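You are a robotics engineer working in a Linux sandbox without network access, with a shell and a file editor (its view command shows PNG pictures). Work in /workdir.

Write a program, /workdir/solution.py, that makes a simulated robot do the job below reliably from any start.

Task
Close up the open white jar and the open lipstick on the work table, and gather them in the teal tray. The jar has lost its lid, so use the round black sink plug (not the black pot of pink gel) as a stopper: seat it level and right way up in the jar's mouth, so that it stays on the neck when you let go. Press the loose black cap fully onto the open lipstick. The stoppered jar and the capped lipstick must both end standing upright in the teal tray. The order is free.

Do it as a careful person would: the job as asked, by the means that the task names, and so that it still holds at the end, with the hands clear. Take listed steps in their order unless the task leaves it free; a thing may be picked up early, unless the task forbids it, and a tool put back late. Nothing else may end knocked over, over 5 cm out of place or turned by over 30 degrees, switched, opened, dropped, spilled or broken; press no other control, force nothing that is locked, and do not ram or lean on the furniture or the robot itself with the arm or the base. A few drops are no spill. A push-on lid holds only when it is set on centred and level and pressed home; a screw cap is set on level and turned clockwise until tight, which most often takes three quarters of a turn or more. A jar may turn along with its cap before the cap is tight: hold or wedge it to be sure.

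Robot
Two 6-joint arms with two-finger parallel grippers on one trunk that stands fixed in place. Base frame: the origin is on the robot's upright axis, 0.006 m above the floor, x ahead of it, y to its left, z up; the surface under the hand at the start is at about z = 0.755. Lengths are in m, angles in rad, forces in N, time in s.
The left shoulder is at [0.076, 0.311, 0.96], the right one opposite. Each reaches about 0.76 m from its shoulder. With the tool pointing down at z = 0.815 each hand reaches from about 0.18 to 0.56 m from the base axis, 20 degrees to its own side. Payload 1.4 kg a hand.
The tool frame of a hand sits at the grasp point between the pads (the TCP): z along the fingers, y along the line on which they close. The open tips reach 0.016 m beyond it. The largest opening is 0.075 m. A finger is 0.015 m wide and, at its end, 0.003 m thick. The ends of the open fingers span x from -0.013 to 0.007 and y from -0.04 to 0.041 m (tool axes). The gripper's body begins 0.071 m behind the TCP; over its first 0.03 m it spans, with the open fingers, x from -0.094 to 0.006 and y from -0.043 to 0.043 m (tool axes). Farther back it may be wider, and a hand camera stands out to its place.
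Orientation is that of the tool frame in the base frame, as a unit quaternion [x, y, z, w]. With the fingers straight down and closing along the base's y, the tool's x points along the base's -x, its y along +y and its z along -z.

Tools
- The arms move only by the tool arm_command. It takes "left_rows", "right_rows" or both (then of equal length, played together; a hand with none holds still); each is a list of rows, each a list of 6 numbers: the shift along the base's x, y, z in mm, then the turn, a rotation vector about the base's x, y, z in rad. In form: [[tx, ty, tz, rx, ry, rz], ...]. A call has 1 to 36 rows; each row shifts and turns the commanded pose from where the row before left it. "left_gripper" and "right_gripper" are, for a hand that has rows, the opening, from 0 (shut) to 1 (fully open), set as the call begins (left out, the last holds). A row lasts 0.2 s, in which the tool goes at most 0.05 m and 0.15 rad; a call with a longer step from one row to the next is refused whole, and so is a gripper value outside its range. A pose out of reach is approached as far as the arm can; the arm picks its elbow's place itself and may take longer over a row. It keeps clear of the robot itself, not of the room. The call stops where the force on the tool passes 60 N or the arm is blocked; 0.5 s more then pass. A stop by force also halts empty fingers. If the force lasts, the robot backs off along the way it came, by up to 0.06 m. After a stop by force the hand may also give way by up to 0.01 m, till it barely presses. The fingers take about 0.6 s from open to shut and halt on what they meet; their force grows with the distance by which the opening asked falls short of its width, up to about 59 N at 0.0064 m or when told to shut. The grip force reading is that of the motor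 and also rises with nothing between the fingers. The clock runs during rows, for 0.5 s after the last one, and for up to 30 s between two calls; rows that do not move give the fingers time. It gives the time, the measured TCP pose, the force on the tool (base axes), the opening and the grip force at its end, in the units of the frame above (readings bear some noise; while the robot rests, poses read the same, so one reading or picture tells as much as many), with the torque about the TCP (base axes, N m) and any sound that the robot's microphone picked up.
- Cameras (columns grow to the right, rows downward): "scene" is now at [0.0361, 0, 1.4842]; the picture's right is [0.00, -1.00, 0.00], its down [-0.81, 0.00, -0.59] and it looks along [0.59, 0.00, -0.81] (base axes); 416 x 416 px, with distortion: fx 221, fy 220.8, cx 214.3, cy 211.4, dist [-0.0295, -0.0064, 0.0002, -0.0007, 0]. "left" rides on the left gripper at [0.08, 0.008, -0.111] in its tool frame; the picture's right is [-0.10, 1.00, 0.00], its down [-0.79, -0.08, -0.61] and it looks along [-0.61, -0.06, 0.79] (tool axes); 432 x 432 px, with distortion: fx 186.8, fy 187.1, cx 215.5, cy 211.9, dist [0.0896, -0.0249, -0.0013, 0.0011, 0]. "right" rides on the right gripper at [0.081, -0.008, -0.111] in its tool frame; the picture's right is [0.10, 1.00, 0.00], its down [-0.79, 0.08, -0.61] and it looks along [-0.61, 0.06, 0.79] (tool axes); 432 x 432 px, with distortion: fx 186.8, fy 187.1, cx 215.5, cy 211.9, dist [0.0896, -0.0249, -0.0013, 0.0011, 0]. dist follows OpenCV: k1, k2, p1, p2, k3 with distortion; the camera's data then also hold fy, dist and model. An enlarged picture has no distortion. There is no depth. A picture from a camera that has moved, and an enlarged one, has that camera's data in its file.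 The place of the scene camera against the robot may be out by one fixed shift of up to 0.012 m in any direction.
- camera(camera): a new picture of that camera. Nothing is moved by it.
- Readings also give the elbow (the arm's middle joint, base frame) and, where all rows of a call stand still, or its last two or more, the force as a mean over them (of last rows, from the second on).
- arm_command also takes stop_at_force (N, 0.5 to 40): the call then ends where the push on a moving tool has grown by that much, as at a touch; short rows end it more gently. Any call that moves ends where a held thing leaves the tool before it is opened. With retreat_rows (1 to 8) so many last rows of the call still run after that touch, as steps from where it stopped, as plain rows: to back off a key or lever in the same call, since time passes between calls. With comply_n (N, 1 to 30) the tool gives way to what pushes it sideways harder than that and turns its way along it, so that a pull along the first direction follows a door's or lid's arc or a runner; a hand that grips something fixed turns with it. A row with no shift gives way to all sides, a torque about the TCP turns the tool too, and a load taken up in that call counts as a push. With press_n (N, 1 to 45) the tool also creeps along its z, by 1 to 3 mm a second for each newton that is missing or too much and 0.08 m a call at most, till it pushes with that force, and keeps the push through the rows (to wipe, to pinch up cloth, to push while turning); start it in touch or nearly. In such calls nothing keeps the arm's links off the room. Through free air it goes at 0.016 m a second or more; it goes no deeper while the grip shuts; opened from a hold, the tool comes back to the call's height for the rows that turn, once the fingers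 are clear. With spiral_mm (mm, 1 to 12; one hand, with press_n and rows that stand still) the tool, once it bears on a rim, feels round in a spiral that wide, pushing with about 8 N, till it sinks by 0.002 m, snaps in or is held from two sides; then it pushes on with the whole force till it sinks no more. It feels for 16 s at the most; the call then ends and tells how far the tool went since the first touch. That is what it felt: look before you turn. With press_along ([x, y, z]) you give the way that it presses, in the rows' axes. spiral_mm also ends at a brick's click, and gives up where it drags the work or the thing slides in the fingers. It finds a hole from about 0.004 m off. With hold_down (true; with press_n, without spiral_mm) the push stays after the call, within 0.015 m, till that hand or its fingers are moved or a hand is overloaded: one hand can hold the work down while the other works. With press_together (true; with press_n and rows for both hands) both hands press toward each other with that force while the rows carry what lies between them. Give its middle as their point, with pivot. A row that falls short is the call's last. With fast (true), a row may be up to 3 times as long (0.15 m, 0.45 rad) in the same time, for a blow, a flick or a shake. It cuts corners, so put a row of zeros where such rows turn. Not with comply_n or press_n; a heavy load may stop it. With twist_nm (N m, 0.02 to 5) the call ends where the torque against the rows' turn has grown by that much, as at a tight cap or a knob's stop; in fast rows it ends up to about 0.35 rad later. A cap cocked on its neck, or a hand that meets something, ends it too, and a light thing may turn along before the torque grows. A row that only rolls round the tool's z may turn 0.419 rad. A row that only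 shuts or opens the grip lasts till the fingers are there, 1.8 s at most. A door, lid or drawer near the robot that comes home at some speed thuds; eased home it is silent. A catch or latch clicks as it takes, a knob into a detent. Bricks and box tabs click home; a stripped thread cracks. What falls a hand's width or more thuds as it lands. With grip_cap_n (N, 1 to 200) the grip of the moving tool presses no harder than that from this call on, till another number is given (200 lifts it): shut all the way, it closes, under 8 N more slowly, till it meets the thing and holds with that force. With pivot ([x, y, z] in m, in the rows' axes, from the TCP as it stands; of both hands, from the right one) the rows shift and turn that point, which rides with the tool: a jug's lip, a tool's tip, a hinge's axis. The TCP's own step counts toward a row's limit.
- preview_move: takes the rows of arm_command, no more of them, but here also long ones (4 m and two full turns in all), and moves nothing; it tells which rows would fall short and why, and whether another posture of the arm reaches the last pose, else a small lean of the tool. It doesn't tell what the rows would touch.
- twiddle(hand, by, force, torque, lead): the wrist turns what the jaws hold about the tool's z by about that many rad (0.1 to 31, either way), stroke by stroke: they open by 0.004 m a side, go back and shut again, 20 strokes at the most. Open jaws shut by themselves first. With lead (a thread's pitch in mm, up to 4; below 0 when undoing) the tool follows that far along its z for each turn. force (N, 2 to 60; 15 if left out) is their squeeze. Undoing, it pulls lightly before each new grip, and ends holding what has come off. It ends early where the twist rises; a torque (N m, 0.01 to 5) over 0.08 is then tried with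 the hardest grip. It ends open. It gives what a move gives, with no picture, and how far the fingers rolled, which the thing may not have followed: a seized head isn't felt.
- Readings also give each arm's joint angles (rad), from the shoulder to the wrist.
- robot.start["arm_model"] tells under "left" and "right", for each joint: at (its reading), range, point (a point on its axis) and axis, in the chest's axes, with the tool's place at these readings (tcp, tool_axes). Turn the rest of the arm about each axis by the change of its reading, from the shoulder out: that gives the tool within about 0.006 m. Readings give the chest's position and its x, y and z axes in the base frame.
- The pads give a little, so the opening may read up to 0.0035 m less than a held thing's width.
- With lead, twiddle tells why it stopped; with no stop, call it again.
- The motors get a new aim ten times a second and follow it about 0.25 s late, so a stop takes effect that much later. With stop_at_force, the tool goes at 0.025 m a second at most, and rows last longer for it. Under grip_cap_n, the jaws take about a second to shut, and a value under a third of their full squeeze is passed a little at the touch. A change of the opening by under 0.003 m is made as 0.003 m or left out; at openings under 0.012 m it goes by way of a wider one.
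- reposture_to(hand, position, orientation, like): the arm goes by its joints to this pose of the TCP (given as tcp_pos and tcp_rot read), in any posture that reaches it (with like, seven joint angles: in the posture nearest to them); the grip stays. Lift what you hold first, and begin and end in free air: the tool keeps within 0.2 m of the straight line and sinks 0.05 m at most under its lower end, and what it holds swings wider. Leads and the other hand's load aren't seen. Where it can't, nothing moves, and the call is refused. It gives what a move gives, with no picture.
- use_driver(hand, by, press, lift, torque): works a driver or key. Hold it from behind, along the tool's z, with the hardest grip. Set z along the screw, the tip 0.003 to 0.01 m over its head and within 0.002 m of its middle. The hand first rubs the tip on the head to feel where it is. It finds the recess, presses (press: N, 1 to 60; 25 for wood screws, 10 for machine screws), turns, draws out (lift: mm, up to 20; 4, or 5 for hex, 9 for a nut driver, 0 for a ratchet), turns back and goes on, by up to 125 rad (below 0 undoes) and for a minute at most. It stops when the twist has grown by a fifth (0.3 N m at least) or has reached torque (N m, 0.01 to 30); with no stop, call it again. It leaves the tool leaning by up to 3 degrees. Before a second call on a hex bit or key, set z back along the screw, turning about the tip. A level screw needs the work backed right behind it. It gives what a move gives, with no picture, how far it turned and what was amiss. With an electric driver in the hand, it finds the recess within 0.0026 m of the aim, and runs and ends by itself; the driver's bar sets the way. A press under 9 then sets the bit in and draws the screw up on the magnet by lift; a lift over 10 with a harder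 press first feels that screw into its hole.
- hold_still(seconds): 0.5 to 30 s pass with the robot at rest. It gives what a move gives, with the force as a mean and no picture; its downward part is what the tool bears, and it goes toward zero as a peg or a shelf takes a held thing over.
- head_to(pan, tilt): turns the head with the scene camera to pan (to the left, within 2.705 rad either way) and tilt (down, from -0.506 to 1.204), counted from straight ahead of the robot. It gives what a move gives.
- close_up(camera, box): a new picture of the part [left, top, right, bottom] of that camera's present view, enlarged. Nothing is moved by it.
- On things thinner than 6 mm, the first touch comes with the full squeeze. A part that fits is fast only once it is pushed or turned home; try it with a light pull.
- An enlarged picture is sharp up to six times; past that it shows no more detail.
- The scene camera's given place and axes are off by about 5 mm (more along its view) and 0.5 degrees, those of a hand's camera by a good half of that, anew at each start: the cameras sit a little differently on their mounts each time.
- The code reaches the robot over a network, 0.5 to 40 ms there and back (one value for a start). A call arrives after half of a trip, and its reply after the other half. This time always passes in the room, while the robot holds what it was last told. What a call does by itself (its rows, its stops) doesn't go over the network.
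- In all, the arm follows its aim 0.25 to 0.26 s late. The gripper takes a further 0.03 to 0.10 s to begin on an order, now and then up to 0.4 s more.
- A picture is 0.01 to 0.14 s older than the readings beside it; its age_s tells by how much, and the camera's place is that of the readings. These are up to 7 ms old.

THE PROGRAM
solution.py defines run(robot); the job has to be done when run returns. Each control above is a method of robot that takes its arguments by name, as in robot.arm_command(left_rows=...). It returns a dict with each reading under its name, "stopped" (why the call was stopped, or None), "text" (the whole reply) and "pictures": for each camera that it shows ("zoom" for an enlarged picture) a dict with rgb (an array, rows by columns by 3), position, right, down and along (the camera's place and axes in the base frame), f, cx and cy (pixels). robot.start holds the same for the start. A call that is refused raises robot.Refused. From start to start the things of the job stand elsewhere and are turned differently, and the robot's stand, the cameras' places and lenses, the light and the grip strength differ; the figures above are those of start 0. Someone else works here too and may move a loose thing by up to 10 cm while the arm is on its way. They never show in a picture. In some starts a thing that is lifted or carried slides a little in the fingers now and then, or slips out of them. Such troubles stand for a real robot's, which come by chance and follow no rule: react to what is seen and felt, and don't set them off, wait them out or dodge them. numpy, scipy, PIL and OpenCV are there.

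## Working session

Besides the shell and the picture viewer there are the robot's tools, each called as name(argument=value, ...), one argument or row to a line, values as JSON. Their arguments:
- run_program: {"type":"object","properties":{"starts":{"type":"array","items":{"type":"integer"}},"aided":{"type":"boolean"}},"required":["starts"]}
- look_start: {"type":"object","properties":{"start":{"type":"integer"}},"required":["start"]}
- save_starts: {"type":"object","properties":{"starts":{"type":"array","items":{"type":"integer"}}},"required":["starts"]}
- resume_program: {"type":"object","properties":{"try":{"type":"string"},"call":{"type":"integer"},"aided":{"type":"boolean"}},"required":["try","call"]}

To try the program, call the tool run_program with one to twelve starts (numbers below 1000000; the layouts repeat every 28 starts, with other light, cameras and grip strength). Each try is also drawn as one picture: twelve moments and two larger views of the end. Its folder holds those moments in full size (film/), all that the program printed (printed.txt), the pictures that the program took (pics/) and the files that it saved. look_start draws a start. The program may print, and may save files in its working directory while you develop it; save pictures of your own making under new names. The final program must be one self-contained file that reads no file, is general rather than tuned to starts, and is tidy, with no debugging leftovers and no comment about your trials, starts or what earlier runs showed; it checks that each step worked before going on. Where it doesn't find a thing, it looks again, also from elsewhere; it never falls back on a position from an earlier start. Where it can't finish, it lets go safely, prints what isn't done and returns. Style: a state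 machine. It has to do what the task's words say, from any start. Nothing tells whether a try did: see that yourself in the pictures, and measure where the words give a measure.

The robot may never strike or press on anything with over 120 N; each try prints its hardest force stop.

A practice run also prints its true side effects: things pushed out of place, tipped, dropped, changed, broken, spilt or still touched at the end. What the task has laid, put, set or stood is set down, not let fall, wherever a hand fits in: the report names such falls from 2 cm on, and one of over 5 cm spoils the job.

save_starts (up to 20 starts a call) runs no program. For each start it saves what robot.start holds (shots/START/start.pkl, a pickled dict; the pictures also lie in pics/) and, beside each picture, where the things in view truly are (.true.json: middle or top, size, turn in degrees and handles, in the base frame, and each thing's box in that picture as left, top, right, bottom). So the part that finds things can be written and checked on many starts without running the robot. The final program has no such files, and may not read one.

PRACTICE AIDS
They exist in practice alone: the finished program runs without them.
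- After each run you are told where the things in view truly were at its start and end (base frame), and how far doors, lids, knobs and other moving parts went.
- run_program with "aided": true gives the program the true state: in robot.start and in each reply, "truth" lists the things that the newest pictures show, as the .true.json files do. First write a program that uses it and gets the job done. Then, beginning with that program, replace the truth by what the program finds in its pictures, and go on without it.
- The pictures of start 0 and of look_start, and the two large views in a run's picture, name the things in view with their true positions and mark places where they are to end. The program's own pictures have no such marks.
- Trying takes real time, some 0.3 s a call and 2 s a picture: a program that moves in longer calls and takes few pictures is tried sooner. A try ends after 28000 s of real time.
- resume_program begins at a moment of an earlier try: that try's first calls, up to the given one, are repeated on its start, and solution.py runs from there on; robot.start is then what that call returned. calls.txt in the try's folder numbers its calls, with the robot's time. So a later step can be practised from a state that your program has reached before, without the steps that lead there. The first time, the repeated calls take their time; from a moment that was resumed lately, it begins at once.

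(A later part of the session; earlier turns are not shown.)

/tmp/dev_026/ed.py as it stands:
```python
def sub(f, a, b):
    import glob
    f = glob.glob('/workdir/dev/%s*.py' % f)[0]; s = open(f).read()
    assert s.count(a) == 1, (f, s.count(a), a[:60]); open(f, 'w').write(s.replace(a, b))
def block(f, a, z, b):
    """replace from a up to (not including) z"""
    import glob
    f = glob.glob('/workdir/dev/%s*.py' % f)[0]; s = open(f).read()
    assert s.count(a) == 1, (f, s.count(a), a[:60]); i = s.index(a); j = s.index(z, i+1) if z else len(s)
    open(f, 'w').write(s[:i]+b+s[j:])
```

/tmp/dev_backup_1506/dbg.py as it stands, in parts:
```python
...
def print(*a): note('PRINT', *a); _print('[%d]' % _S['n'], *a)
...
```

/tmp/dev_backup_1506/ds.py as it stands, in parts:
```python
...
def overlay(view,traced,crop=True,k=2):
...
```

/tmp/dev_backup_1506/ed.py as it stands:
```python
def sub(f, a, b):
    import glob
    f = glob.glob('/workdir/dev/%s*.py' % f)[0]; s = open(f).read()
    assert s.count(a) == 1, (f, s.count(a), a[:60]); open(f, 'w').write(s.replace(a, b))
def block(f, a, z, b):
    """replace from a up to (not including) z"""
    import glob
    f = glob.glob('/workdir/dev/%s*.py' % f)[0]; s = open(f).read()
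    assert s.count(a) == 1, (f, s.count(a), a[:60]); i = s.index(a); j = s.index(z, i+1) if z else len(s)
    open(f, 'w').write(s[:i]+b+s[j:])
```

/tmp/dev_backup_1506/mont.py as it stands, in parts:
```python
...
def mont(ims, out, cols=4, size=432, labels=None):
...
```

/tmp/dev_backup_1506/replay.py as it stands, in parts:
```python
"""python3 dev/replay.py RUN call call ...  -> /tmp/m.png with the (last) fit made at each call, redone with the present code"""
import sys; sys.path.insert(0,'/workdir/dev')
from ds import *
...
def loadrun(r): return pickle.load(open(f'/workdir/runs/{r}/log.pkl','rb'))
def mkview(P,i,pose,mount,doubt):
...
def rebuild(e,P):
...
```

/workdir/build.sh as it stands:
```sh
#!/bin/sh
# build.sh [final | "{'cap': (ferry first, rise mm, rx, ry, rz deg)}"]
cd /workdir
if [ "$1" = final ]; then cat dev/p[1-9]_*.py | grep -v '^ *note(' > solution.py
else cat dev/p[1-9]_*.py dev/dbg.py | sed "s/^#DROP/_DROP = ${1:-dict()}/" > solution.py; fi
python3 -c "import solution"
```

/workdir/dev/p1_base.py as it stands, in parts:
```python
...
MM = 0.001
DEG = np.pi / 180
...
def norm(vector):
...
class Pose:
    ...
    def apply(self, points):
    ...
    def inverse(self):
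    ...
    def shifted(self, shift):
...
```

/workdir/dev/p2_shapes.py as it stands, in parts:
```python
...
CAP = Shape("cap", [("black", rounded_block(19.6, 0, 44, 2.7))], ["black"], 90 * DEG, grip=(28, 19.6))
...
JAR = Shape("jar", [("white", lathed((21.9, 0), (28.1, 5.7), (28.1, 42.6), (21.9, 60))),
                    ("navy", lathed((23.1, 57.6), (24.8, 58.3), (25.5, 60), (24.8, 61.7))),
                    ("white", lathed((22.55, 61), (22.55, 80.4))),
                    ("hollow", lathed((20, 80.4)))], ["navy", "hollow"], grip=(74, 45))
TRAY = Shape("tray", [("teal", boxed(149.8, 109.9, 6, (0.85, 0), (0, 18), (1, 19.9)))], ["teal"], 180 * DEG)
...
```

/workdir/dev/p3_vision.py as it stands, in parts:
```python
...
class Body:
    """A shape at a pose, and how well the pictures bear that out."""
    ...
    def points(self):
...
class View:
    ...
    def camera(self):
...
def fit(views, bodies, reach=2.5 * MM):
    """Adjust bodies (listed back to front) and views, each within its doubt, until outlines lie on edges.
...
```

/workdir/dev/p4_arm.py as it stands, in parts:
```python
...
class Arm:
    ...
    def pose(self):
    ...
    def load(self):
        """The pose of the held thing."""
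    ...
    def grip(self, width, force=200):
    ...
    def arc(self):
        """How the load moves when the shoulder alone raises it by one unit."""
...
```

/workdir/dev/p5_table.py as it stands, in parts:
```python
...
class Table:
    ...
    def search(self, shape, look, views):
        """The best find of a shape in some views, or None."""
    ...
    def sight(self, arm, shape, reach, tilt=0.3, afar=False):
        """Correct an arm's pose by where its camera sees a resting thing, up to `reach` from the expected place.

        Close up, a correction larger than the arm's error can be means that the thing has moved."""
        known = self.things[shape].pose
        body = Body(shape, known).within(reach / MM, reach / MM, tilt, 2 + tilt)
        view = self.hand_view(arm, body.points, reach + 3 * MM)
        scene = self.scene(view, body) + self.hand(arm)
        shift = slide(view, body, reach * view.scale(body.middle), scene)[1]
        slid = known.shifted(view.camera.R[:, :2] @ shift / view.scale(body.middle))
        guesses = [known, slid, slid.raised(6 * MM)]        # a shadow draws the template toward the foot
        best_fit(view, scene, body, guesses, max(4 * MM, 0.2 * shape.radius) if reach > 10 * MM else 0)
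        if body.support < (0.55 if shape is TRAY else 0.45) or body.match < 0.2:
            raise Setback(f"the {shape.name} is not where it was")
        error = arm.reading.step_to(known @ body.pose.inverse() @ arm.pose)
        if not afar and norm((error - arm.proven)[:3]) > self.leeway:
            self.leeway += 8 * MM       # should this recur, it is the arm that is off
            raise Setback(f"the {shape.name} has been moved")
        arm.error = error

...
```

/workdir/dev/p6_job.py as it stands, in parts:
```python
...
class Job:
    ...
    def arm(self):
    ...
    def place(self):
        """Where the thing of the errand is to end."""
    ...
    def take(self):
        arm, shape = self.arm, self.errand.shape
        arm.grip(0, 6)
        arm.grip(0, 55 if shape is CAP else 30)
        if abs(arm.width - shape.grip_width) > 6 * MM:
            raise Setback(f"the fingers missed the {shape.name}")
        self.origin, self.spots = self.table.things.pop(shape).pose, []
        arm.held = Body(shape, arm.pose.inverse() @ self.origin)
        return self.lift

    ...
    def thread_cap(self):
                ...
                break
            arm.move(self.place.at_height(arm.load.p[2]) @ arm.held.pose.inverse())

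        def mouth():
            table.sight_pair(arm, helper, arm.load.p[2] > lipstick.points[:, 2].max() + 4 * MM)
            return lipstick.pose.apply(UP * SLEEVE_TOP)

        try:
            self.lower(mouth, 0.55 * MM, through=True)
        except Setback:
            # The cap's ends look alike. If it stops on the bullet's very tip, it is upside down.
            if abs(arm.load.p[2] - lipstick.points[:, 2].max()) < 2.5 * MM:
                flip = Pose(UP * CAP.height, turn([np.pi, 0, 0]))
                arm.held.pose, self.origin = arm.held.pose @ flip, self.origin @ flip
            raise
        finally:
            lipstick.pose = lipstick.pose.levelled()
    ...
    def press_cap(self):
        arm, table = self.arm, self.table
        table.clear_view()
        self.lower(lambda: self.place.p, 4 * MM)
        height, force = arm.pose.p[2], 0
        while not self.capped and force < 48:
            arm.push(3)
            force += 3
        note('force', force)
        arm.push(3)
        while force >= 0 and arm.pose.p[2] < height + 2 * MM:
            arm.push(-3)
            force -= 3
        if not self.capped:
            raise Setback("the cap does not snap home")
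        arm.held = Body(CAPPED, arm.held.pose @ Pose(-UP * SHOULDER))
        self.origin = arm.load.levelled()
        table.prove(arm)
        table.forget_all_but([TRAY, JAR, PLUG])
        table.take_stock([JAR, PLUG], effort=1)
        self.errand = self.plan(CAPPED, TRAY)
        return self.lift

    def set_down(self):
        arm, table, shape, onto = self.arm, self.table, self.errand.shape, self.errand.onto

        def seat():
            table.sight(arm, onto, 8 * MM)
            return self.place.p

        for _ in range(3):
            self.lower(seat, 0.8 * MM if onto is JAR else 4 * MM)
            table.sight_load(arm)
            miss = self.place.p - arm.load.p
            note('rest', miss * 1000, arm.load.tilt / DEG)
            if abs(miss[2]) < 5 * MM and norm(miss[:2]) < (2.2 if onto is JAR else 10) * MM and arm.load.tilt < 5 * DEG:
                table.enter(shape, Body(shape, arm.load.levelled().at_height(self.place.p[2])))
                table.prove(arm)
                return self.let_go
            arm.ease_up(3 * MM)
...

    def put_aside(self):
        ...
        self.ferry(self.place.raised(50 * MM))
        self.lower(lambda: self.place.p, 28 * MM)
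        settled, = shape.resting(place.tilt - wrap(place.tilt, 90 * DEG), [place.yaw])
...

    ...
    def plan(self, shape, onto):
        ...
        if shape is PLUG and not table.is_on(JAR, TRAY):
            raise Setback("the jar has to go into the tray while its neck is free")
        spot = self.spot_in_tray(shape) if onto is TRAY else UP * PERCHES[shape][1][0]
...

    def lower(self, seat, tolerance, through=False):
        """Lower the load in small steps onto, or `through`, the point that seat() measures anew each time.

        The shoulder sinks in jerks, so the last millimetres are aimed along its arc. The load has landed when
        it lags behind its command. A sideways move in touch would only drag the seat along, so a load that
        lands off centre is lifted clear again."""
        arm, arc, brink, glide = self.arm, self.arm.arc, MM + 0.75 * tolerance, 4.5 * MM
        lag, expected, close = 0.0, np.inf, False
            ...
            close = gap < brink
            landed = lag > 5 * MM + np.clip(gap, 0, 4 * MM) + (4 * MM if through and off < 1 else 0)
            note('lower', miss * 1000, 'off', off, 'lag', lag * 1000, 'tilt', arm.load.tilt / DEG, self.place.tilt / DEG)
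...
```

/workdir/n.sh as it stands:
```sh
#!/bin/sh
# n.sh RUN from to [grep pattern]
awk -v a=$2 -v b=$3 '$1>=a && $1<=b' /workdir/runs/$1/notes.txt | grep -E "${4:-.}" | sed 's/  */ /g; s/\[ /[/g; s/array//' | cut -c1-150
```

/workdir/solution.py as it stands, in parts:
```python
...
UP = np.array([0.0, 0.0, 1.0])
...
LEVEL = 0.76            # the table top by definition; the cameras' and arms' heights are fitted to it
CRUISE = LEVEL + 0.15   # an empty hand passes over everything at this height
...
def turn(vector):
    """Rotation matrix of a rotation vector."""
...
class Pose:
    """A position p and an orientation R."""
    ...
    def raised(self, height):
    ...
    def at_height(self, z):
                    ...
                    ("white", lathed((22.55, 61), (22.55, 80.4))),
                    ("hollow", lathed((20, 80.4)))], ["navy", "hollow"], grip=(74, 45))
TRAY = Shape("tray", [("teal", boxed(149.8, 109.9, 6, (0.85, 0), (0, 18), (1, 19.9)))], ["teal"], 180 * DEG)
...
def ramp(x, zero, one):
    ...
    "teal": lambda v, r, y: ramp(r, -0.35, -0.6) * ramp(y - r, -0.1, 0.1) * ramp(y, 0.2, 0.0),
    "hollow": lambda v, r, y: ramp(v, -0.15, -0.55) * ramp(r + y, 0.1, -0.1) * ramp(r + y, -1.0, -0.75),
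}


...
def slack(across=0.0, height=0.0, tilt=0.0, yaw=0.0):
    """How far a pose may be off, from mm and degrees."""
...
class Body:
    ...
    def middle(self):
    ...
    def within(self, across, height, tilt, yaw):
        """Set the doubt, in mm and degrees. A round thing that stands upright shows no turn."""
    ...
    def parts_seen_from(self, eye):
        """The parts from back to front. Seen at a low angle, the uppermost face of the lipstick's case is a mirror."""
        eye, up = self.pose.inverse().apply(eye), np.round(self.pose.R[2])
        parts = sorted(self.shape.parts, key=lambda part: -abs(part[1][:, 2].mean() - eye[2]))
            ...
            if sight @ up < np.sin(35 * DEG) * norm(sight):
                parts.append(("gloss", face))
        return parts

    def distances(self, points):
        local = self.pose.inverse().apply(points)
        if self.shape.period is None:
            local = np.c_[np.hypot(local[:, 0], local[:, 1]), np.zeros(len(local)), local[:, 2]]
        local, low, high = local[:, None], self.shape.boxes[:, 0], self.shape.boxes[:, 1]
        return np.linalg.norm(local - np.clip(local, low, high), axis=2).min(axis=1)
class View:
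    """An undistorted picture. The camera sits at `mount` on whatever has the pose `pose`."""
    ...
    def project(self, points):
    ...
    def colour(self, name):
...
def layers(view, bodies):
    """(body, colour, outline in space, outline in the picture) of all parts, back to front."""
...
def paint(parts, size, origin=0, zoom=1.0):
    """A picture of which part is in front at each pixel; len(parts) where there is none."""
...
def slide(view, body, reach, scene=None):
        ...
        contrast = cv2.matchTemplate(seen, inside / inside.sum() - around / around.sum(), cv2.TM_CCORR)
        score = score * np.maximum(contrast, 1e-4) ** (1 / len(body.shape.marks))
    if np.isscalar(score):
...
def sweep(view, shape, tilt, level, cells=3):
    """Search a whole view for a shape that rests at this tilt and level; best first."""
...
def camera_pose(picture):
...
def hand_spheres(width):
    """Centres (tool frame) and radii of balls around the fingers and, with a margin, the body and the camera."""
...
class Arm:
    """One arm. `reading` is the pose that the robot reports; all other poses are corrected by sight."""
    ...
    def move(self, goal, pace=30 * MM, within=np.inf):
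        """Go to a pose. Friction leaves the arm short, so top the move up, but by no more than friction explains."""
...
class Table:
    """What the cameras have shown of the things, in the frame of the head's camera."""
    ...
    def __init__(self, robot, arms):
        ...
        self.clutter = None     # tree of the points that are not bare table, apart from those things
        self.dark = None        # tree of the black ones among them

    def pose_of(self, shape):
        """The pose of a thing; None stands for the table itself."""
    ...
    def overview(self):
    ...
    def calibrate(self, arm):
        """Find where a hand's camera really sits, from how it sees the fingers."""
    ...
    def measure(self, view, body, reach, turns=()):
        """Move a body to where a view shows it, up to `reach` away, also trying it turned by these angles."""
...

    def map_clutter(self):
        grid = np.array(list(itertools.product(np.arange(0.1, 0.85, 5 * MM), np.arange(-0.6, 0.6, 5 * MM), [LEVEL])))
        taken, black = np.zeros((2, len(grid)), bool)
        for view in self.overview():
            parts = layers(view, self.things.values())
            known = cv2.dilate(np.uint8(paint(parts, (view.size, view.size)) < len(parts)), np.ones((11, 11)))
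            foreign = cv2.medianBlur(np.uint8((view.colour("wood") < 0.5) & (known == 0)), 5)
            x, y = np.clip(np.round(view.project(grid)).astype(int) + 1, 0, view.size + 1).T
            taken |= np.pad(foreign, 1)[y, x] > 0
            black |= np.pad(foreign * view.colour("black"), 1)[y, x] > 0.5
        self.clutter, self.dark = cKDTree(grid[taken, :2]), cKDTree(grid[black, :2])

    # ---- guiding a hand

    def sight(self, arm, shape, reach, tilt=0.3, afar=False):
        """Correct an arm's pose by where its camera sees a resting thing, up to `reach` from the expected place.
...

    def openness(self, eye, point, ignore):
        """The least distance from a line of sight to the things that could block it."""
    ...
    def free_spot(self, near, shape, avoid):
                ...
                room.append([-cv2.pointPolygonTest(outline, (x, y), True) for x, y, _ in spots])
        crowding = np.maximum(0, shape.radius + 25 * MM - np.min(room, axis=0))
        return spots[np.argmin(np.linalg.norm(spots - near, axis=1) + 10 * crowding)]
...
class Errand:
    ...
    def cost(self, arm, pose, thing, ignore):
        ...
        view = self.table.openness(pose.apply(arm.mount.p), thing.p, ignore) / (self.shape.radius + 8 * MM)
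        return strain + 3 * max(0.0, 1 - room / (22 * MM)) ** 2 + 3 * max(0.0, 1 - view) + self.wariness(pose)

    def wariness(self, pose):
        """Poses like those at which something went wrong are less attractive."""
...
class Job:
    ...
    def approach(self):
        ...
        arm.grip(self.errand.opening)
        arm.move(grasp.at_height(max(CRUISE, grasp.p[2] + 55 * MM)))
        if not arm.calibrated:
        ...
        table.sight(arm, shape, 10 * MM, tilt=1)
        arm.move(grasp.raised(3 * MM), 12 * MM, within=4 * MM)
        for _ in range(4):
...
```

```bash
cd /workdir && ./n.sh 041_start1011 0 1100 'ERRAND|post|PRINT'; python3 - <<'EOF'
import re,numpy as np
r=np.array([507-76,194-311.]); r/=np.linalg.norm(r); o=[]
for l in open('/workdir/runs/041_start1011/notes.txt'):
    w=l.split()
    if int(w[0])>400: break
    if w[1]=='lower':
        v=np.array(re.search(r'\[(.*?)\]',l).group(1).split(),float); o.append('%.1f,%.1f@%.1f(%.0f)'%(v[:2]@r,r[0]*v[1]-r[1]*v[0],-v[2],float(w[w.index('lag')+1])))
    if w[1]=='hop': o.append('HOP\n')
print(' '.join(o))
EOF
python3 dev/replay.py 041_start1011 64 120 623 2>&1 | tail -1
```

```text
 21 ERRAND cap to open lipstick left [(7, 22, 37), (15, 22, 80)]
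 21 post [484.4 41.6 910. ] 85
545 PRINT thread_cap: the cap does not go down into its place
586 ERRAND cap to open lipstick left [(6, 36, 35), (15, 36, 45)]
586 post [461.6 -81. 910.1] 85
623 PRINT thread_cap: no clear side view of the cap
660 ERRAND cap to open lipstick left [(4, 22, 36), (-75, 22, 73)]
660 post [269.3 159.8 910.1] 10
892 ERRAND capped lipstick to tray left [(-75, 18, 74), (-29, 19, 98)]
938 ERRAND jar to tray left [(-30, 36, 33), (-15, 36, 29)]
1000 ERRAND plug to jar right [(30, 22, 61), (45, 22, 37)]
1065 PRINT done
1.5,2.9@30.5(0) -3.7,1.5@35.3(5) -3.1,-0.6@33.0(6) 0.5,-0.4@27.2(4) -1.0,-0.5@27.1(8) -3.2,-0.5@26.2(11) -0.9,-0.5@21.1(10) -1.5,-0.5@17.7(10) -1.3,-0.5@14.2(11) -1.0,-0.5@10.2(11) -1.8,-0.5@7.1(11) -1.6,-0.4@4.2(11) -0.7,-0.8@1.8(9) -0.3,-1.5@0.2(0) HOP
 -1.0,-0.2@4.2(0) -1.0,-0.1@4.5(2) -1.5,0.2@5.1(5) -1.4,0.2@5.2(7) -1.9,0.3@5.4(9) -1.9,0.3@5.4(11) -1.4,0.2@4.7(13) -1.5,0.3@4.9(15) -0.6,-0.7@0.8(0) -0.8,-0.7@-0.1(1) -1.2,-0.6@-0.2(3) HOP
 -3.1,-1.1@5.5(0) -2.0,-0.9@5.7(0) -2.0,-0.9@6.2(1) -2.0,-0.1@6.2(1) -0.8,-0.3@5.8(3) -0.8,-0.3@5.8(5) -1.1,-0.2@5.9(7) -2.5,-0.3@6.3(10) -2.2,0.3@6.1(10) -1.5,0.3@4.9(10) -0.7,-0.3@3.4(11) -0.7,-0.4@2.7(12) -0.6,-0.8@0.0(0) -0.8,-0.7@-0.1(2) -0.9,-0.8@-0.1(4) -1.8,-0.8@-0.4(6) HOP
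 -2.3,-0.5@4.8(0) -3.6,-0.0@8.0(3) -0.6,-0.3@7.1(2) -0.6,-0.3@7.1(5) -1.1,0.4@7.2(7) -3.3,0.6@7.7(10) -2.0,0.6@7.5(10) -2.0,0.6@7.5(13) -1.1,0.4@4.6(13) -1.4,0.5@4.5(14) -1.0,-0.2@0.1(0) -1.5,0.2@0.3(2) HOP
 -2.9,0.5@4.5(0) -1.2,0.4@4.8(0) -1.2,0.4@4.9(2) -1.5,0.6@5.0(4) -1.5,0.6@5.0(7) -1.3,0.4@4.9(8) -2.0,0.1@5.0(11) -2.3,-0.1@5.1(13) -0.8,-0.3@3.2(12) -0.9,-0.6@3.0(14) -0.5,-1.2@0.1(0) -0.6,-1.1@-0.0(2) -1.0,-1.0@-0.1(4) -2.0,-1.2@-0.1(6) HOP
 -3.9,-1.4@6.1(0) -3.5,-1.3@8.5(2) -0.4,-1.1@8.1(2) -0.4,-1.1@8.1(5) -0.9,-0.2@8.2(7) -3.1,-0.2@8.6(10) -3.0,-0.2@8.5(12) -1.6,-0.0@8.1(13) -1.0,0.3@3.9(11) -1.3,0.5@3.3(13) -1.0,-0.2@0.2(0) -1.3,-0.2@-0.0(2) -1.4,-0.3@-0.1(4) -1.6,-0.3@-0.4(5) HOP
 -2.8,-0.7@6.2(0) -3.2,-0.5@8.8(3) -2.2,-0.1@8.6(3) -0.6,-0.3@8.6(6) -1.3,0.5@8.9(9) -3.7,0.2@9.1(13) -2.2,0.4@8.2(12) -1.1,0.4@6.2(12) -0.9,0.2@3.9(12) -1.0,0.2@2.7(13) -1.1,-0.2@0.1(0) -1.1,-0.2@-0.1(2) -1.7,-0.3@-0.1(4) HOP
 -3.8,-0.2@7.6(0) -1.8,-0.1@8.1(0) -2.7,-0.1@8.2(3) -2.0,-0.1@8.1(6)
```

View /tmp/m.png

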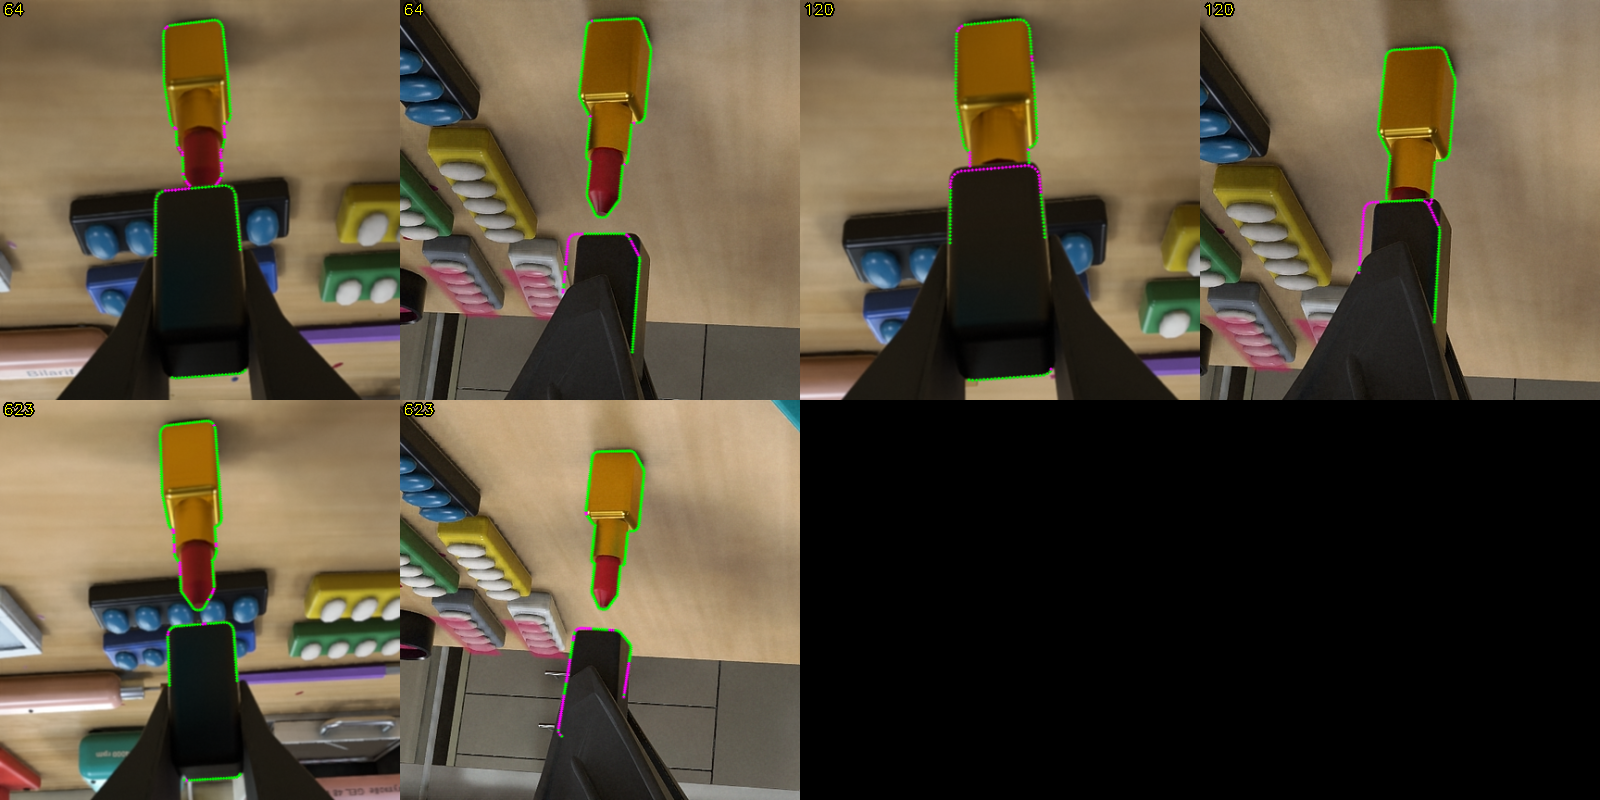

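```bash
cd /workdir && cat > dev/pairds.py <<'EOF'
import sys; sys.path.insert(0,'/workdir/dev')
from replay import *
out=[]
for d in sum([sorted(glob.glob('/workdir/runs/%s_start*'%a)) for a in sys.argv[1:]],[]):
    r=d.split('/')[-1]
    try: L,P=loadrun(r)
    except Exception: continue
    last=-99
    for e in L:
        if len(e['views'])==2:
            if e['n']-last>35 and 'cap' in e['truth']: out.append((r,e,{v[0]:P[v[0]] for v in e['views']}))
            last=e['n']
pickle.dump(out,open('/tmp/pair.pkl','wb')); print(len(out))
EOF
cat > dev/pairev.py <<'EOF'
import sys; sys.path.insert(0,'/workdir/dev')
from replay import *
D=pickle.load(open('/tmp/pair.pkl','rb'))
_old=Body.parts_seen_from
def seen(self,eye):
    parts=_old(self,eye); eye=self.pose.inverse().apply(eye)
    if self.shape is CAP:
        for n in np.array([[1,0,0],[-1,0,0],[0,1,0],[0,-1,0]]):
            h=CAP.points@n; face=CAP.points[h>h.max()-DEPTH]; s=eye-face.mean(0)
            if -0.02<s@n/norm(s)<np.sin(G*DEG): parts.append(('gloss',face))
    return parts
for v in sys.argv[1:]:
    G,DEPTH=map(float,v.split(':')); DEPTH*=MM; Body.parts_seen_from=seen if G else _old; R=[]; ims=[]; rng=np.random.default_rng(0)
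    for r,e,P in D:
      for k in (0,-1,1):
        V,B=rebuild(e,P); known=B[0].pose; B[1].pose=B[1].pose.shifted(V[1].camera.R[:,0]*k*2.5*MM)
        for _ in range(2): tr=fit(V,B,e['reach'])
        a=known@B[0].pose.inverse(); T=e['truth']; d=(a.apply(B[1].middle)-a.apply(B[0].middle))/MM-np.subtract(T['cap'][:3],T['lip'][:3])
        s=tr[V[1],B[1]].support; R.append((norm(d[:2]),s))
        ims.append((s,overlay(V[1],tr,False,1),'%s %d %d e%.1f s%.2f'%(r.replace('start',''),e['n'],k,norm(d[:2]),s),r+str(e['n'])))
    R=np.array(R); print(v,'err',np.percentile(R[:,0],[50,80,90,95,98,100]),'sup',np.percentile(R[:,1],[0,2,5,10,25,50]),flush=True)
    ims.sort(key=lambda x:x[0]); u={}
    for x in ims: u.setdefault(x[3],x)
    ims=list(u.values()); mont([x[1] for x in ims[:10]],'/tmp/m_%d.png'%G,5,320,[x[2] for x in ims[:10]])
EOF
export OMP_NUM_THREADS=1; python3 dev/pairds.py 02[1-9] 03[0-7] 041; (python3 dev/pairev.py 0:1 15:1 & python3 dev/pairev.py 22:1 30:1; wait)
```

```text
71
0:1 err [0.67 0.9  1.31 1.61 3.64 5.52] sup [0.23 0.42 0.54 0.66 0.8  0.9 ]
22:1 err [ 0.64  0.98  1.34  1.84  5.32 16.11] sup [0.05 0.38 0.46 0.66 0.82 0.9 ]
30:1 err [ 0.64  0.98  1.34  1.84  5.32 16.11] sup [0.05 0.38 0.46 0.66 0.82 0.9 ]
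15:1 err [ 0.65  1.03  1.34  2.    5.54 16.11] sup [0.05 0.27 0.45 0.65 0.8  0.9 ]
```

```bash
cd /workdir && ls /tmp/m_*.png /tmp/pair.pkl && python3 -c "
import cv2,numpy as np
cv2.imwrite('/tmp/m.png',np.vstack([cv2.imread('/tmp/m_0.png'),cv2.imread('/tmp/m_22.png')[:320]]))"
```

```text
/tmp/m_0.png
/tmp/m_15.png
/tmp/m_22.png
/tmp/m_30.png
/tmp/m_old.png
/tmp/m_two.png
/tmp/pair.pkl
```

View /tmp/m.png

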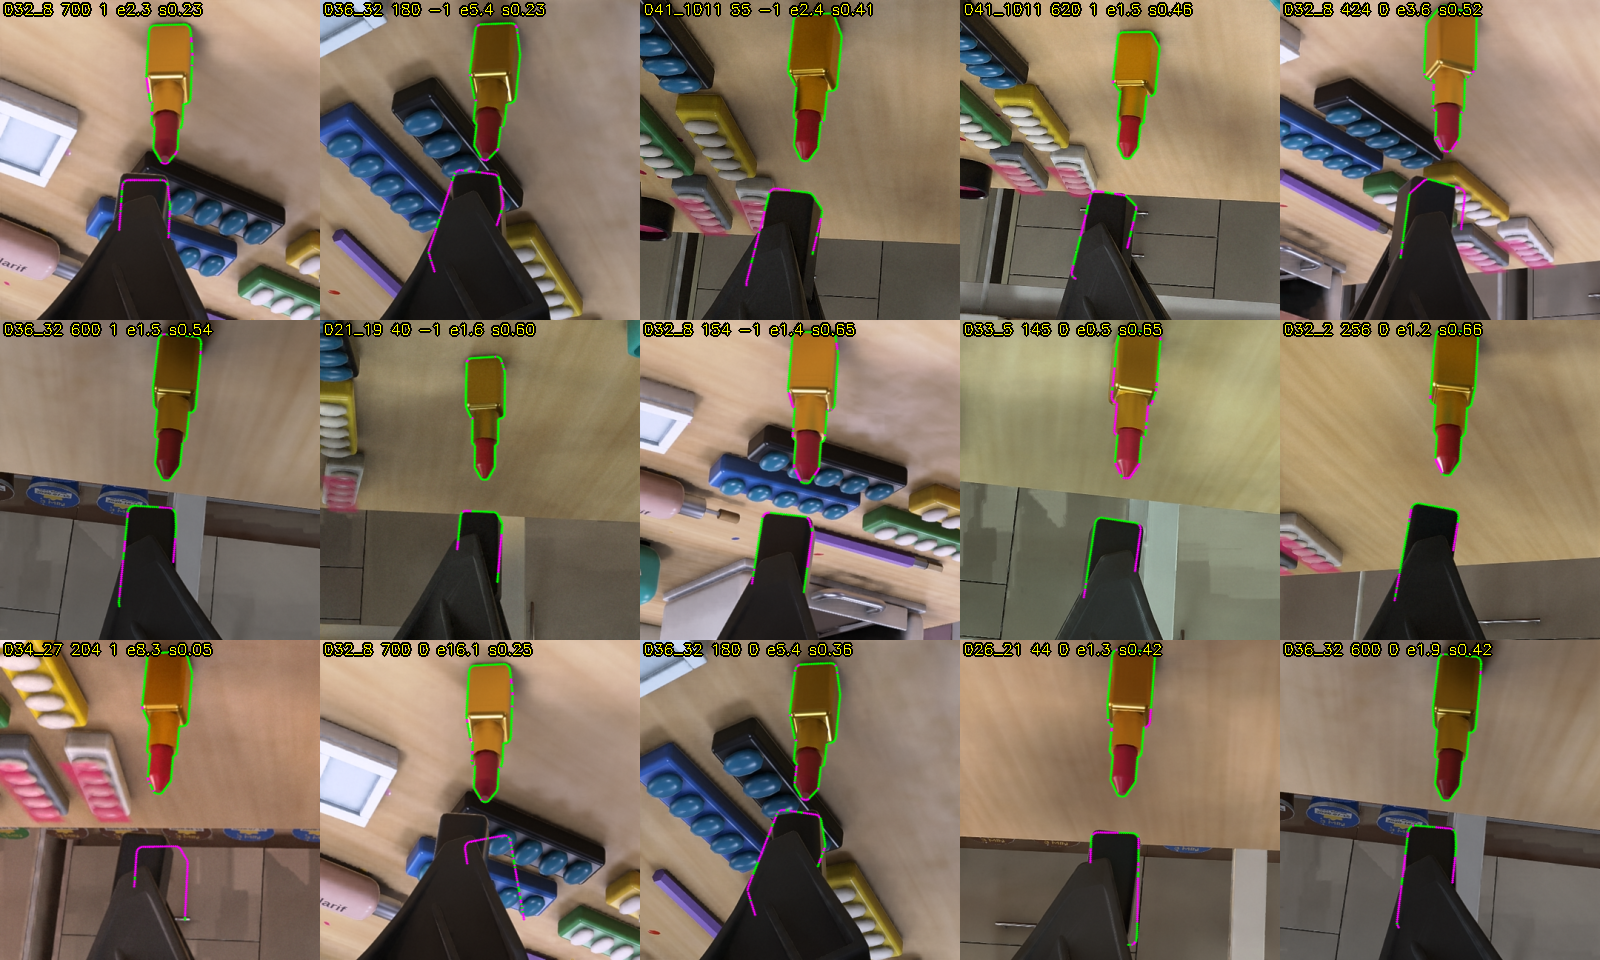

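```bash
cd /workdir && grep -n "lower(\|brink\|landed\|note(" dev/p6_job.py && cat > /tmp/e.py <<'EOF'
import sys; sys.path.insert(0,'dev')
from ed import *
sub('p2','grip=(74, 45))','grip=(28, 56))')
sub('p6','arm.grip(0, 55 if shape is CAP else 30)','arm.grip(0, 50)')
sub('p6','def lower(self, seat, tolerance, through=False):','def lower(self, seat, tolerance, brink, through=False):')
sub('p6','arm, arc, brink, glide = self.arm, self.arm.arc, MM + 0.75 * tolerance, 4.5 * MM','arm, arc, glide = self.arm, self.arm.arc, 4.5 * MM')
sub('p6','''The shoulder sinks in jerks, so the last millimetres are aimed along its arc. The load has landed when
        it lags behind its command. A sideways move in touch would only drag the seat along, so a load that
        lands off centre is lifted clear again."""''','''The shoulder sinks in jerks, so the last millimetres are aimed along its arc. The load has landed when
        it lags behind its command while it seems less than `brink` above the seat. A sideways move in touch
        would only drag the seat along, so a load that lands off centre is lifted clear again."""''')
sub('p6','np.clip(gap, 0, 4 * MM) + (4 * MM if through','np.clip(gap, 0, 8 * MM) + (4 * MM if through')
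sub('p6','self.lower(mouth, 0.55 * MM, through=True)','self.lower(mouth, 0.55 * MM, 1.4 * MM, through=True)')
sub('p6','self.lower(lambda: self.place.p, 4 * MM)','self.lower(lambda: self.place.p, 4 * MM, 4 * MM)')
sub('p6','self.lower(lambda: self.place.p, 28 * MM)','self.lower(lambda: self.place.p, 28 * MM, 22 * MM)')
sub('p6','''        def seat():
            table.sight(arm, onto, 8 * MM)
            return self.place.p
''','''        def seat():
            if onto is JAR or arm.load.p[2] > self.place.p[2] + 12 * MM:
                table.sight(arm, onto, 8 * MM)
            return self.place.p
''')
sub('p6','''self.errand.shape, self.errand.onto

        def seat():''','''self.errand.shape, self.errand.onto
        tolerance, brink = np.multiply((0.8, 2.2) if onto is JAR else (4, 9), MM)

        def seat():''')
sub('p6','self.lower(seat, 0.8 * MM if onto is JAR else 4 * MM)','self.lower(seat, tolerance, brink)')
sub('p6','if abs(miss[2]) < 5 * MM and norm(miss[:2]) < (2.2 if onto is JAR else 10) * MM and','if abs(miss[2]) < brink + 2 * MM and norm(miss[:2]) < 2.7 * tolerance and')
sub('p6','the jar has to go into the tray while its neck is free','the jar has to go into the tray before the loose plug goes on')
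sub('p5','(0.55 if shape is TRAY else 0.45)','(0.5 if shape is TRAY else 0.45)')
sub('p6','arm.grip(0, 50)','arm.grip(0, 55)')
EOF
python3 /tmp/e.py && grep -n "opening" dev/p6_job.py; cat dev/feas.py | head -50
```

```text
249:            self.lower(mouth, 0.55 * MM, through=True)
263:        self.lower(lambda: self.place.p, 4 * MM)
268:        note('force', force)
291:            self.lower(seat, 0.8 * MM if onto is JAR else 4 * MM)
294:            note('rest', miss * 1000, arm.load.tilt / DEG)
318:        self.lower(lambda: self.place.p, 28 * MM)
411:    def lower(self, seat, tolerance, through=False):
414:        The shoulder sinks in jerks, so the last millimetres are aimed along its arc. The load has landed when
417:        arm, arc, brink, glide = self.arm, self.arm.arc, MM + 0.75 * tolerance, 4.5 * MM
425:            lag = max(0.0, lag + gap - expected) if close == (gap < brink) else 0.0
426:            close = gap < brink
427:            landed = lag > 5 * MM + np.clip(gap, 0, 4 * MM) + (4 * MM if through and off < 1 else 0)
428:            note('lower', miss * 1000, 'off', off, 'lag', lag * 1000, 'tilt', arm.load.tilt / DEG, self.place.tilt / DEG)
432:            if close and off < 2 and landed and not through:
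435:            if close and (off > 2 or landed):
436:                note('hop')
8:        for self.opening in shape.grip_width + np.array([26, 13]) * MM:
52:        room = self.table.clearance(pose, self.opening, ignore)
179:        arm.grip(self.errand.opening)
329:        arm.grip(self.errand.opening)
import sys,pickle,time; sys.path.insert(0,'/workdir')
import solution as S
from solution import *
import builtins; print=builtins.print
class R: start=pickle.load(open('/workdir/shots/1/start.pkl','rb')); Refused=Exception
sh={'capped':CAPPED,'cap':CAP,'jar':JAR,'plug':PLUG}[sys.argv[1]]
for xy in [(.5,0),(.33,0.1),(.5,.2)]:
    o=[];t0=time.time()
    for yaw in range(0,360,30) if sys.argv[2]=="90" else range(0,90,20):
        j=Job(R); t=j.table
        t.things[TRAY]=Body(TRAY,Pose([.33,-.05,LEVEL]))
        t.things[sh]=Body(sh,next(sh.resting(float(sys.argv[2])*DEG,[yaw*DEG])).shifted([*xy,LEVEL]))
        s=''
        for k in range(3):
            try: e=j.plan_aside(sh)
            except Setback: s+='X'; break
            s+=e.arm.side[0]
            if e.place.tilt<.2: s+="%d"%(e.place.tilt/DEG+.5); break
            t.things[sh].pose=sh.grounded(e.place.levelled()).raised(LEVEL)
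        o.append(s)
    print(xy,o,'%.0fs'%(time.time()-t0),flush=True)
```

```bash
cd /workdir && python3 - <<'EOF'
import glob,cv2,json,sys,numpy as np
sys.path.insert(0,'dev')
from mont import mont
fs=sorted(glob.glob('runs/039_start1010/pics/*_zoom.png'),key=lambda f:int(f.split('/')[-1].split('_')[0]))
sel=[f for f in fs if int(f.split('/')[-1].split('_')[0])>225 and json.load(open(f[:-3]+'json'))['position'][2]<1.2]
sel=sel[-11:][::2][:6]+[fs[-2]]
ims=[cv2.imread(f) for f in sel]
import pickle
L,P=pickle.load(open('runs/041_start1013/log.pkl','rb')); ims.append(cv2.imdecode(P[216]['jpg'],1)[...,::-1].copy())
mont(ims,'/tmp/m.png',4,380,[f.split('/')[-1] for f in sel]+['1013'])
EOF
```

```text
(no output)
```

View /tmp/m.png

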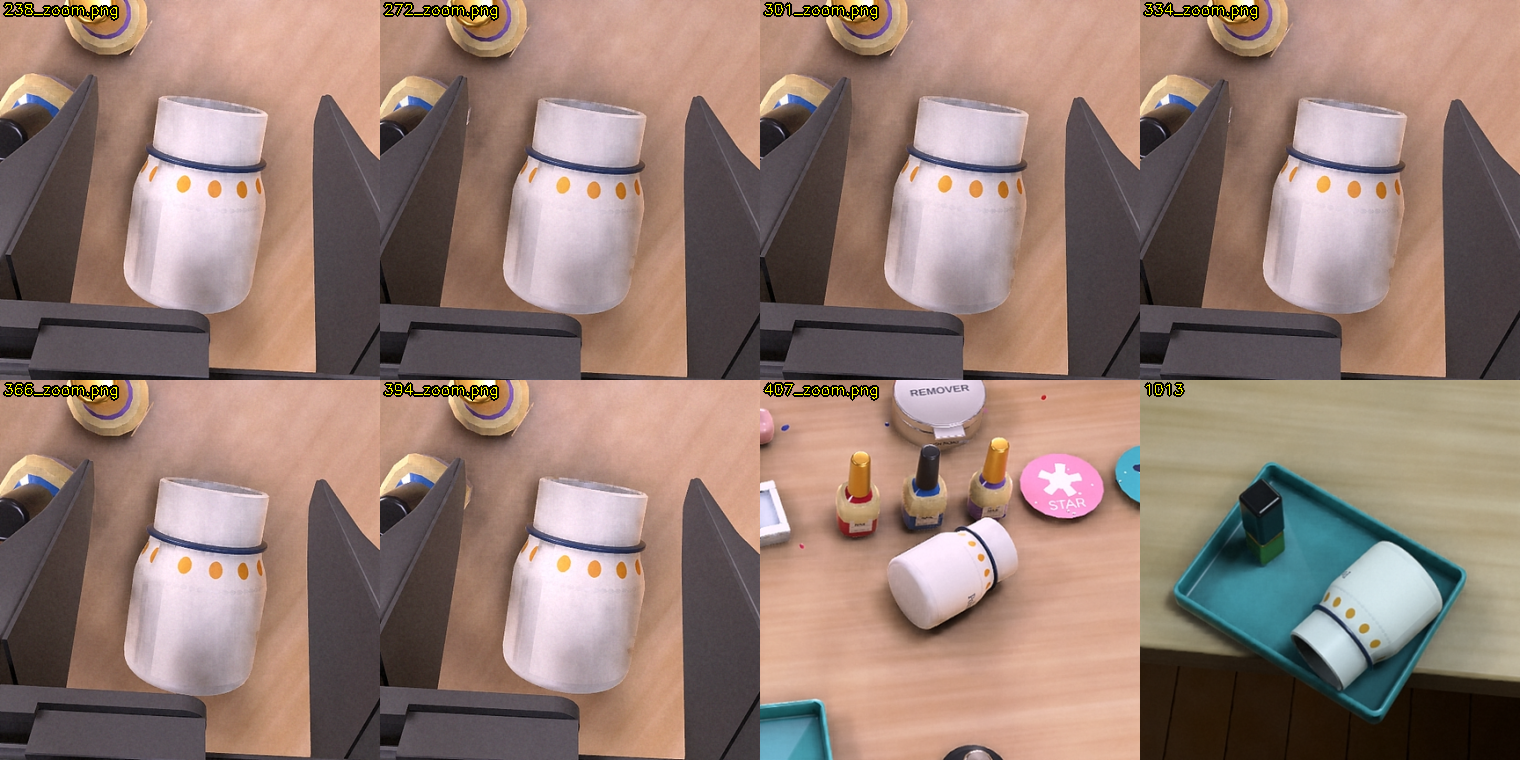

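```bash
cd /workdir && cat > /tmp/e.py <<'EOF'
import sys; sys.path.insert(0,'dev')
from ed import *
sub('p2','["navy", "hollow"], grip','["navy", "hollow", "bright"], grip')
sub('p3','''ramp(r + y, -1.0, -0.75),
''','''ramp(r + y, -1.0, -0.75),
    "bright": lambda v, r, y: ramp(v, -0.6, -0.3) * ramp(r + y, -0.1, -0.25) * ramp(r, -0.5, -0.35),
''')
sub('p3','''        """The parts from back to front. Seen at a low angle, the uppermost face of the lipstick's case is a mirror."""
''','''        """The parts from back to front, in the colours that they show from there.

        Seen at a low angle, the uppermost face of the lipstick's case is a mirror, and the jar's mouth is not dark.
        The jar's side takes on the table's tint unless it lies facing the lamps."""
''')
sub('p3','''                parts.append(("gloss", face))
''','''                parts.append(("gloss", face))
        if self.shape is JAR:
            sight = eye - UP * JAR.height
            if sight[2] < np.sin(30 * DEG) * norm(sight):
                parts = [part for part in parts if part[0] != "hollow"]
            if self.pose.lying:
                parts = [("bright" if colour == "white" else colour, points) for colour, points in parts]
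''')
sub('p3','** (1 / len(body.shape.marks))','** (0.5 if len(body.shape.marks) > 1 else 1)')
sub('p5','''        self.dark = None        # tree of the black ones among them
''','''        self.dark = None        # tree of the black ones among them
        self.props = None       # tree of those among them that lie behind the table's front edge
''')
block('p5','    def map_clutter(self):','    # ---- guiding a hand','''    def map_clutter(self):
        grid = np.dstack(np.meshgrid(np.arange(0.1, 0.85, 5 * MM), np.arange(-0.6, 0.6, 5 * MM), LEVEL))
        taken, black, bare = np.zeros((3, *grid.shape[:2]), bool)
        for view in self.overview():
            parts = layers(view, self.things.values())
            known = cv2.dilate(np.uint8(paint(parts, (view.size, view.size)) < len(parts)), np.ones((11, 11)))
            foreign = cv2.medianBlur(np.uint8((view.colour("wood") < 0.5) & (known == 0)), 5)
            x, y = np.moveaxis(np.clip(np.round(view.project(grid)).astype(int) + 1, 0, view.size + 1), 2, 0)
            taken |= np.pad(foreign, 1)[y, x] > 0
            black |= np.pad(foreign * view.colour("black"), 1)[y, x] > 0.5
            bare |= np.pad(view.colour("wood"), 1)[y, x] > 0.5
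        behind_edge = np.cumsum(bare, axis=1) > 12
        self.clutter, self.dark, self.props = (cKDTree(grid[where, :2]) for where in (taken, black, taken & behind_edge))

''')
sub('p5','''    def openness(self''','''    def elbow_room(self, pose, width):
        """The least distance from the low parts of a hand to the other things on the table, whatever their height."""
        centres, radii = hand_spheres(width)
        centres = pose.apply(centres)
        low = centres[:, 2] - radii < LEVEL + 75 * MM
        return min(self.props.query(centres[low, :2])[0] - radii[low], default=1.0) if self.props else 1.0

    def openness(self''')
sub('p5','shape.radius + 25 * MM - np.min','1.5 * shape.radius + 20 * MM - np.min')
sub('p6','for self.opening in shape.grip_width + np.array([26, 13]) * MM:','for self.opening in np.minimum(shape.grip_width + np.array([26, 13]) * MM, Arm.OPENING):')
sub('p6','''        return strain + 3 * max(0.0, 1 - room / (22 * MM)) ** 2 + 3 * max(0.0, 1 - view) + self.wariness(pose)''',
'''        crowding = 3 * max(0.0, 1 - room / (22 * MM)) ** 2
        crowding += max(0.0, 1 - self.table.elbow_room(pose, self.opening) / (12 * MM))
        return strain + crowding + 3 * max(0.0, 1 - view) + self.wariness(pose)''')
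block('p6','        arm.move(grasp.at_height(max(CRUISE, grasp.p[2] + 55 * MM)))','        arm.move(grasp.raised(3 * MM)','''        depth = max(13 * MM, table.things[shape].points[:, 2].max() - grasp.apply(Arm.PAD)[2])
        arm.move(grasp.at_height(max(CRUISE, grasp.p[2] + depth + 42 * MM)))
        if not arm.calibrated:
            table.calibrate(arm)
        arm.move(grasp.raised(depth + 42 * MM))
        table.sight(arm, shape, 35 * MM, tilt=4)
        for height in np.arange(depth + 19 * MM, 20 * MM, -33 * MM):
            arm.move(grasp.raised(height), 20 * MM, within=4 * MM)
            table.sight(arm, shape, 10 * MM, tilt=1)
''')
EOF
python3 /tmp/e.py && ./build.sh && awk 'length>120' solution.py | head -3 | cut -c1-130; cat dev/det.py | head -40
cat > /tmp/t.py <<'EOF'
import sys; sys.path.insert(0,'/workdir/dev')
from replay import *
import json
L,P=loadrun('041_start1013'); E={}
for e in L:
    for v in e['views']: E.setdefault(v[0],v)
t=Table(None,[]); t.things[TRAY]=Body(TRAY,Pose([.3217,.0104,.76],turn(UP*58*DEG))); ims=[];lab=[]
for k in (217,218,219):
    v=mkview(P,*E[k])
    for tilt in JAR.rests:
        B=[t.measure(v,b.within(10,0,0,10),5*MM) for b in sweep(v,JAR,tilt,LEVEL)[:4]]
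        print(k,round(tilt),[(tuple((b.middle[:2]*1000).astype(int).tolist()),round(b.pose.yaw/DEG),round(b.match,2),round(b.support,2)) for b in B])
v=mkview(P,*E[216]); print([(round(b.match,2),round(b.support,2),round(b.pose.yaw/DEG)) for b in [t.measure(v,b.within(10,0,0,10),5*MM) for b in sweep(v,JAR,90*DEG,LEVEL)[:2]]])
ims=[v.rgb.astype(np.uint8)[...,::-1].copy()]+[cv2.cvtColor(np.uint8(v.colour(c)*255),cv2.COLOR_GRAY2BGR) for c in ('navy','hollow','bright')]
for n in (238,407):
    p=json.load(open('/workdir/runs/039_start1010/pics/%d_zoom.json'%n)); p['rgb']=cv2.imread('/workdir/runs/039_start1010/pics/%d_zoom.png'%n)[...,::-1]
    v=View(p,camera_pose(p),Pose(),slack()); print(n,[(round(b.match,2),round(b.support,2),round(b.pose.yaw/DEG)) for b in [t.measure(v,b.within(10,10,0,10),5*MM) for b in sweep(v,JAR,90*DEG,.751)[:2]]])
    if n==238: ims+=[v.rgb.astype(np.uint8)[...,::-1].copy()]+[cv2.cvtColor(np.uint8(v.colour(c)*255),cv2.COLOR_GRAY2BGR) for c in ('navy','hollow','bright')]
mont(ims,'/tmp/m.png',4,300,['']*8)
EOF
OMP_NUM_THREADS=1 python3 /tmp/t.py
```

```text
        self.clutter, self.dark, self.props = (cKDTree(grid[where, :2]) for where in (taken, black, taken & behind_edge))
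            note('lower', miss * 1000, 'off', off, 'lag', lag * 1000, 'tilt', arm.load.tilt / DEG, self.place.tilt / DEG)
            if r.get('heard') or r.get('stopped'): note('   HEARD', r.get('heard'), 'STOP', r.get('stopped'), r.get('left_gripper_
"""first-survey views of logged runs: best score of each shape/tilt at and away from the true place"""
import sys; sys.path.insert(0,'/workdir/dev')
from replay import *
KEY={LIPSTICK:'lip',CAP:'cap',PLUG:'plug',JAR:'jar',CAPPED:None}
ims=[];lab=[];W=[]
for d in sum([sorted(glob.glob('/workdir/runs/%s_start*'%a)) for a in sys.argv[2:]],[]):
    L,P=loadrun(d.split('/')[-1]); V={}; tr=[e for e in L if len(e['truth'])==5][0]['truth']
    for e in L:
        if e['n']<=13 and e['views'][0][0] in(6,7,8): V[e['views'][0][0]]=e['views'][0]
    V=[mkview(P,*v) for v in V.values()]; T=Table(None,[]); o=d.split('start')[-1].rjust(2); t0=time.time()
    W.append(np.hstack([V[1].rgb[...,::-1],np.dstack([V[1].colour('wood')>.5]*3)*255]).astype(np.uint8))
    for shape,k in KEY.items():
        o+=' | '+shape.name[:4]
        for tilt in shape.rests:
            F=[(T.measure(v,b.within(10,0,0,10),.005),v) for v in V for b in sweep(v,shape,tilt,LEVEL)[:3]]
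            at=lambda b:k and norm(b.middle[:2]*1000-tr[k][:2])<35
            b,v=max([f for f in F if not at(f[0])],key=lambda f:f[0].score)
            o+=' %2.0f/%2.0f'%(100*max([0]+[b.score for b,v in F if at(b)]),100*b.score)
            if b.score>.8*T.SURE[shape]: ims.append((b.score/T.SURE[shape],overlay(v,fit([v],[b]),True,3),'%s %s %d %.2f'%(o[:2],shape.name[:6],tilt/DEG,b.score)))
    print(o,'%.0fs'%(time.time()-t0),flush=True)
ims.sort(key=lambda x:-x[0]); ims=ims[:24]
mont([i[1] for i in ims],'/tmp/m%s.png'%sys.argv[1],8,180,[i[2] for i in ims])
cv2.imwrite('/tmp/w%s.png'%sys.argv[1],np.vstack([np.hstack([cv2.resize(w,(500,250),interpolation=cv2.INTER_AREA) for w in W[i:i+3]]) for i in(0,3,6)]))
217 0 [((541, 117), 0, 0.14, 0.32), ((561, 158), 0, 0.09, 0.22), ((208, 279), 0, 0.08, 0.18), ((612, 315), 0, 0.08, 0.28)]
217 2 [((276, -1), 133, 0.19, 0.42), ((607, 416), 56, 0.17, 0.18), ((569, 37), 71, 0.15, 0.31), ((612, 299), 172, 0.02, 0.29)]
218 0 [((541, 85), 0, 0.16, 0.29), ((529, -146), 0, 0.14, 0.19), ((552, 76), 0, 0.14, 0.26), ((261, 5), 0, 0.06, 0.32)]
218 2 [((295, -16), 134, 0.46, 0.82), ((577, 35), 62, 0.12, 0.24), ((645, 219), 97, 0.09, 0.17), ((666, -184), 28, 0.07, 0.44)]
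219 0 [((557, -156), 0, 0.14, 0.34), ((529, -152), 0, 0.08, 0.28), ((351, -232), 0, 0.06, 0.19), ((249, -22), 0, 0.05, 0.19)]
219 2 [((295, -16), 134, 0.34, 0.76), ((571, -5), 97, 0.01, 0.54), ((685, -352), -100, 0.1, 0.2), ((707, -327), -154, 0.1, 0.31)]
[(0.55, 0.73, 134), (0.3, 0.26, 135)]
238 [(0.61, 0.65, -60), (0.11, 0.37, 119)]
407 [(0.56, 0.8, -57), (0.12, 0.18, 119)]
```

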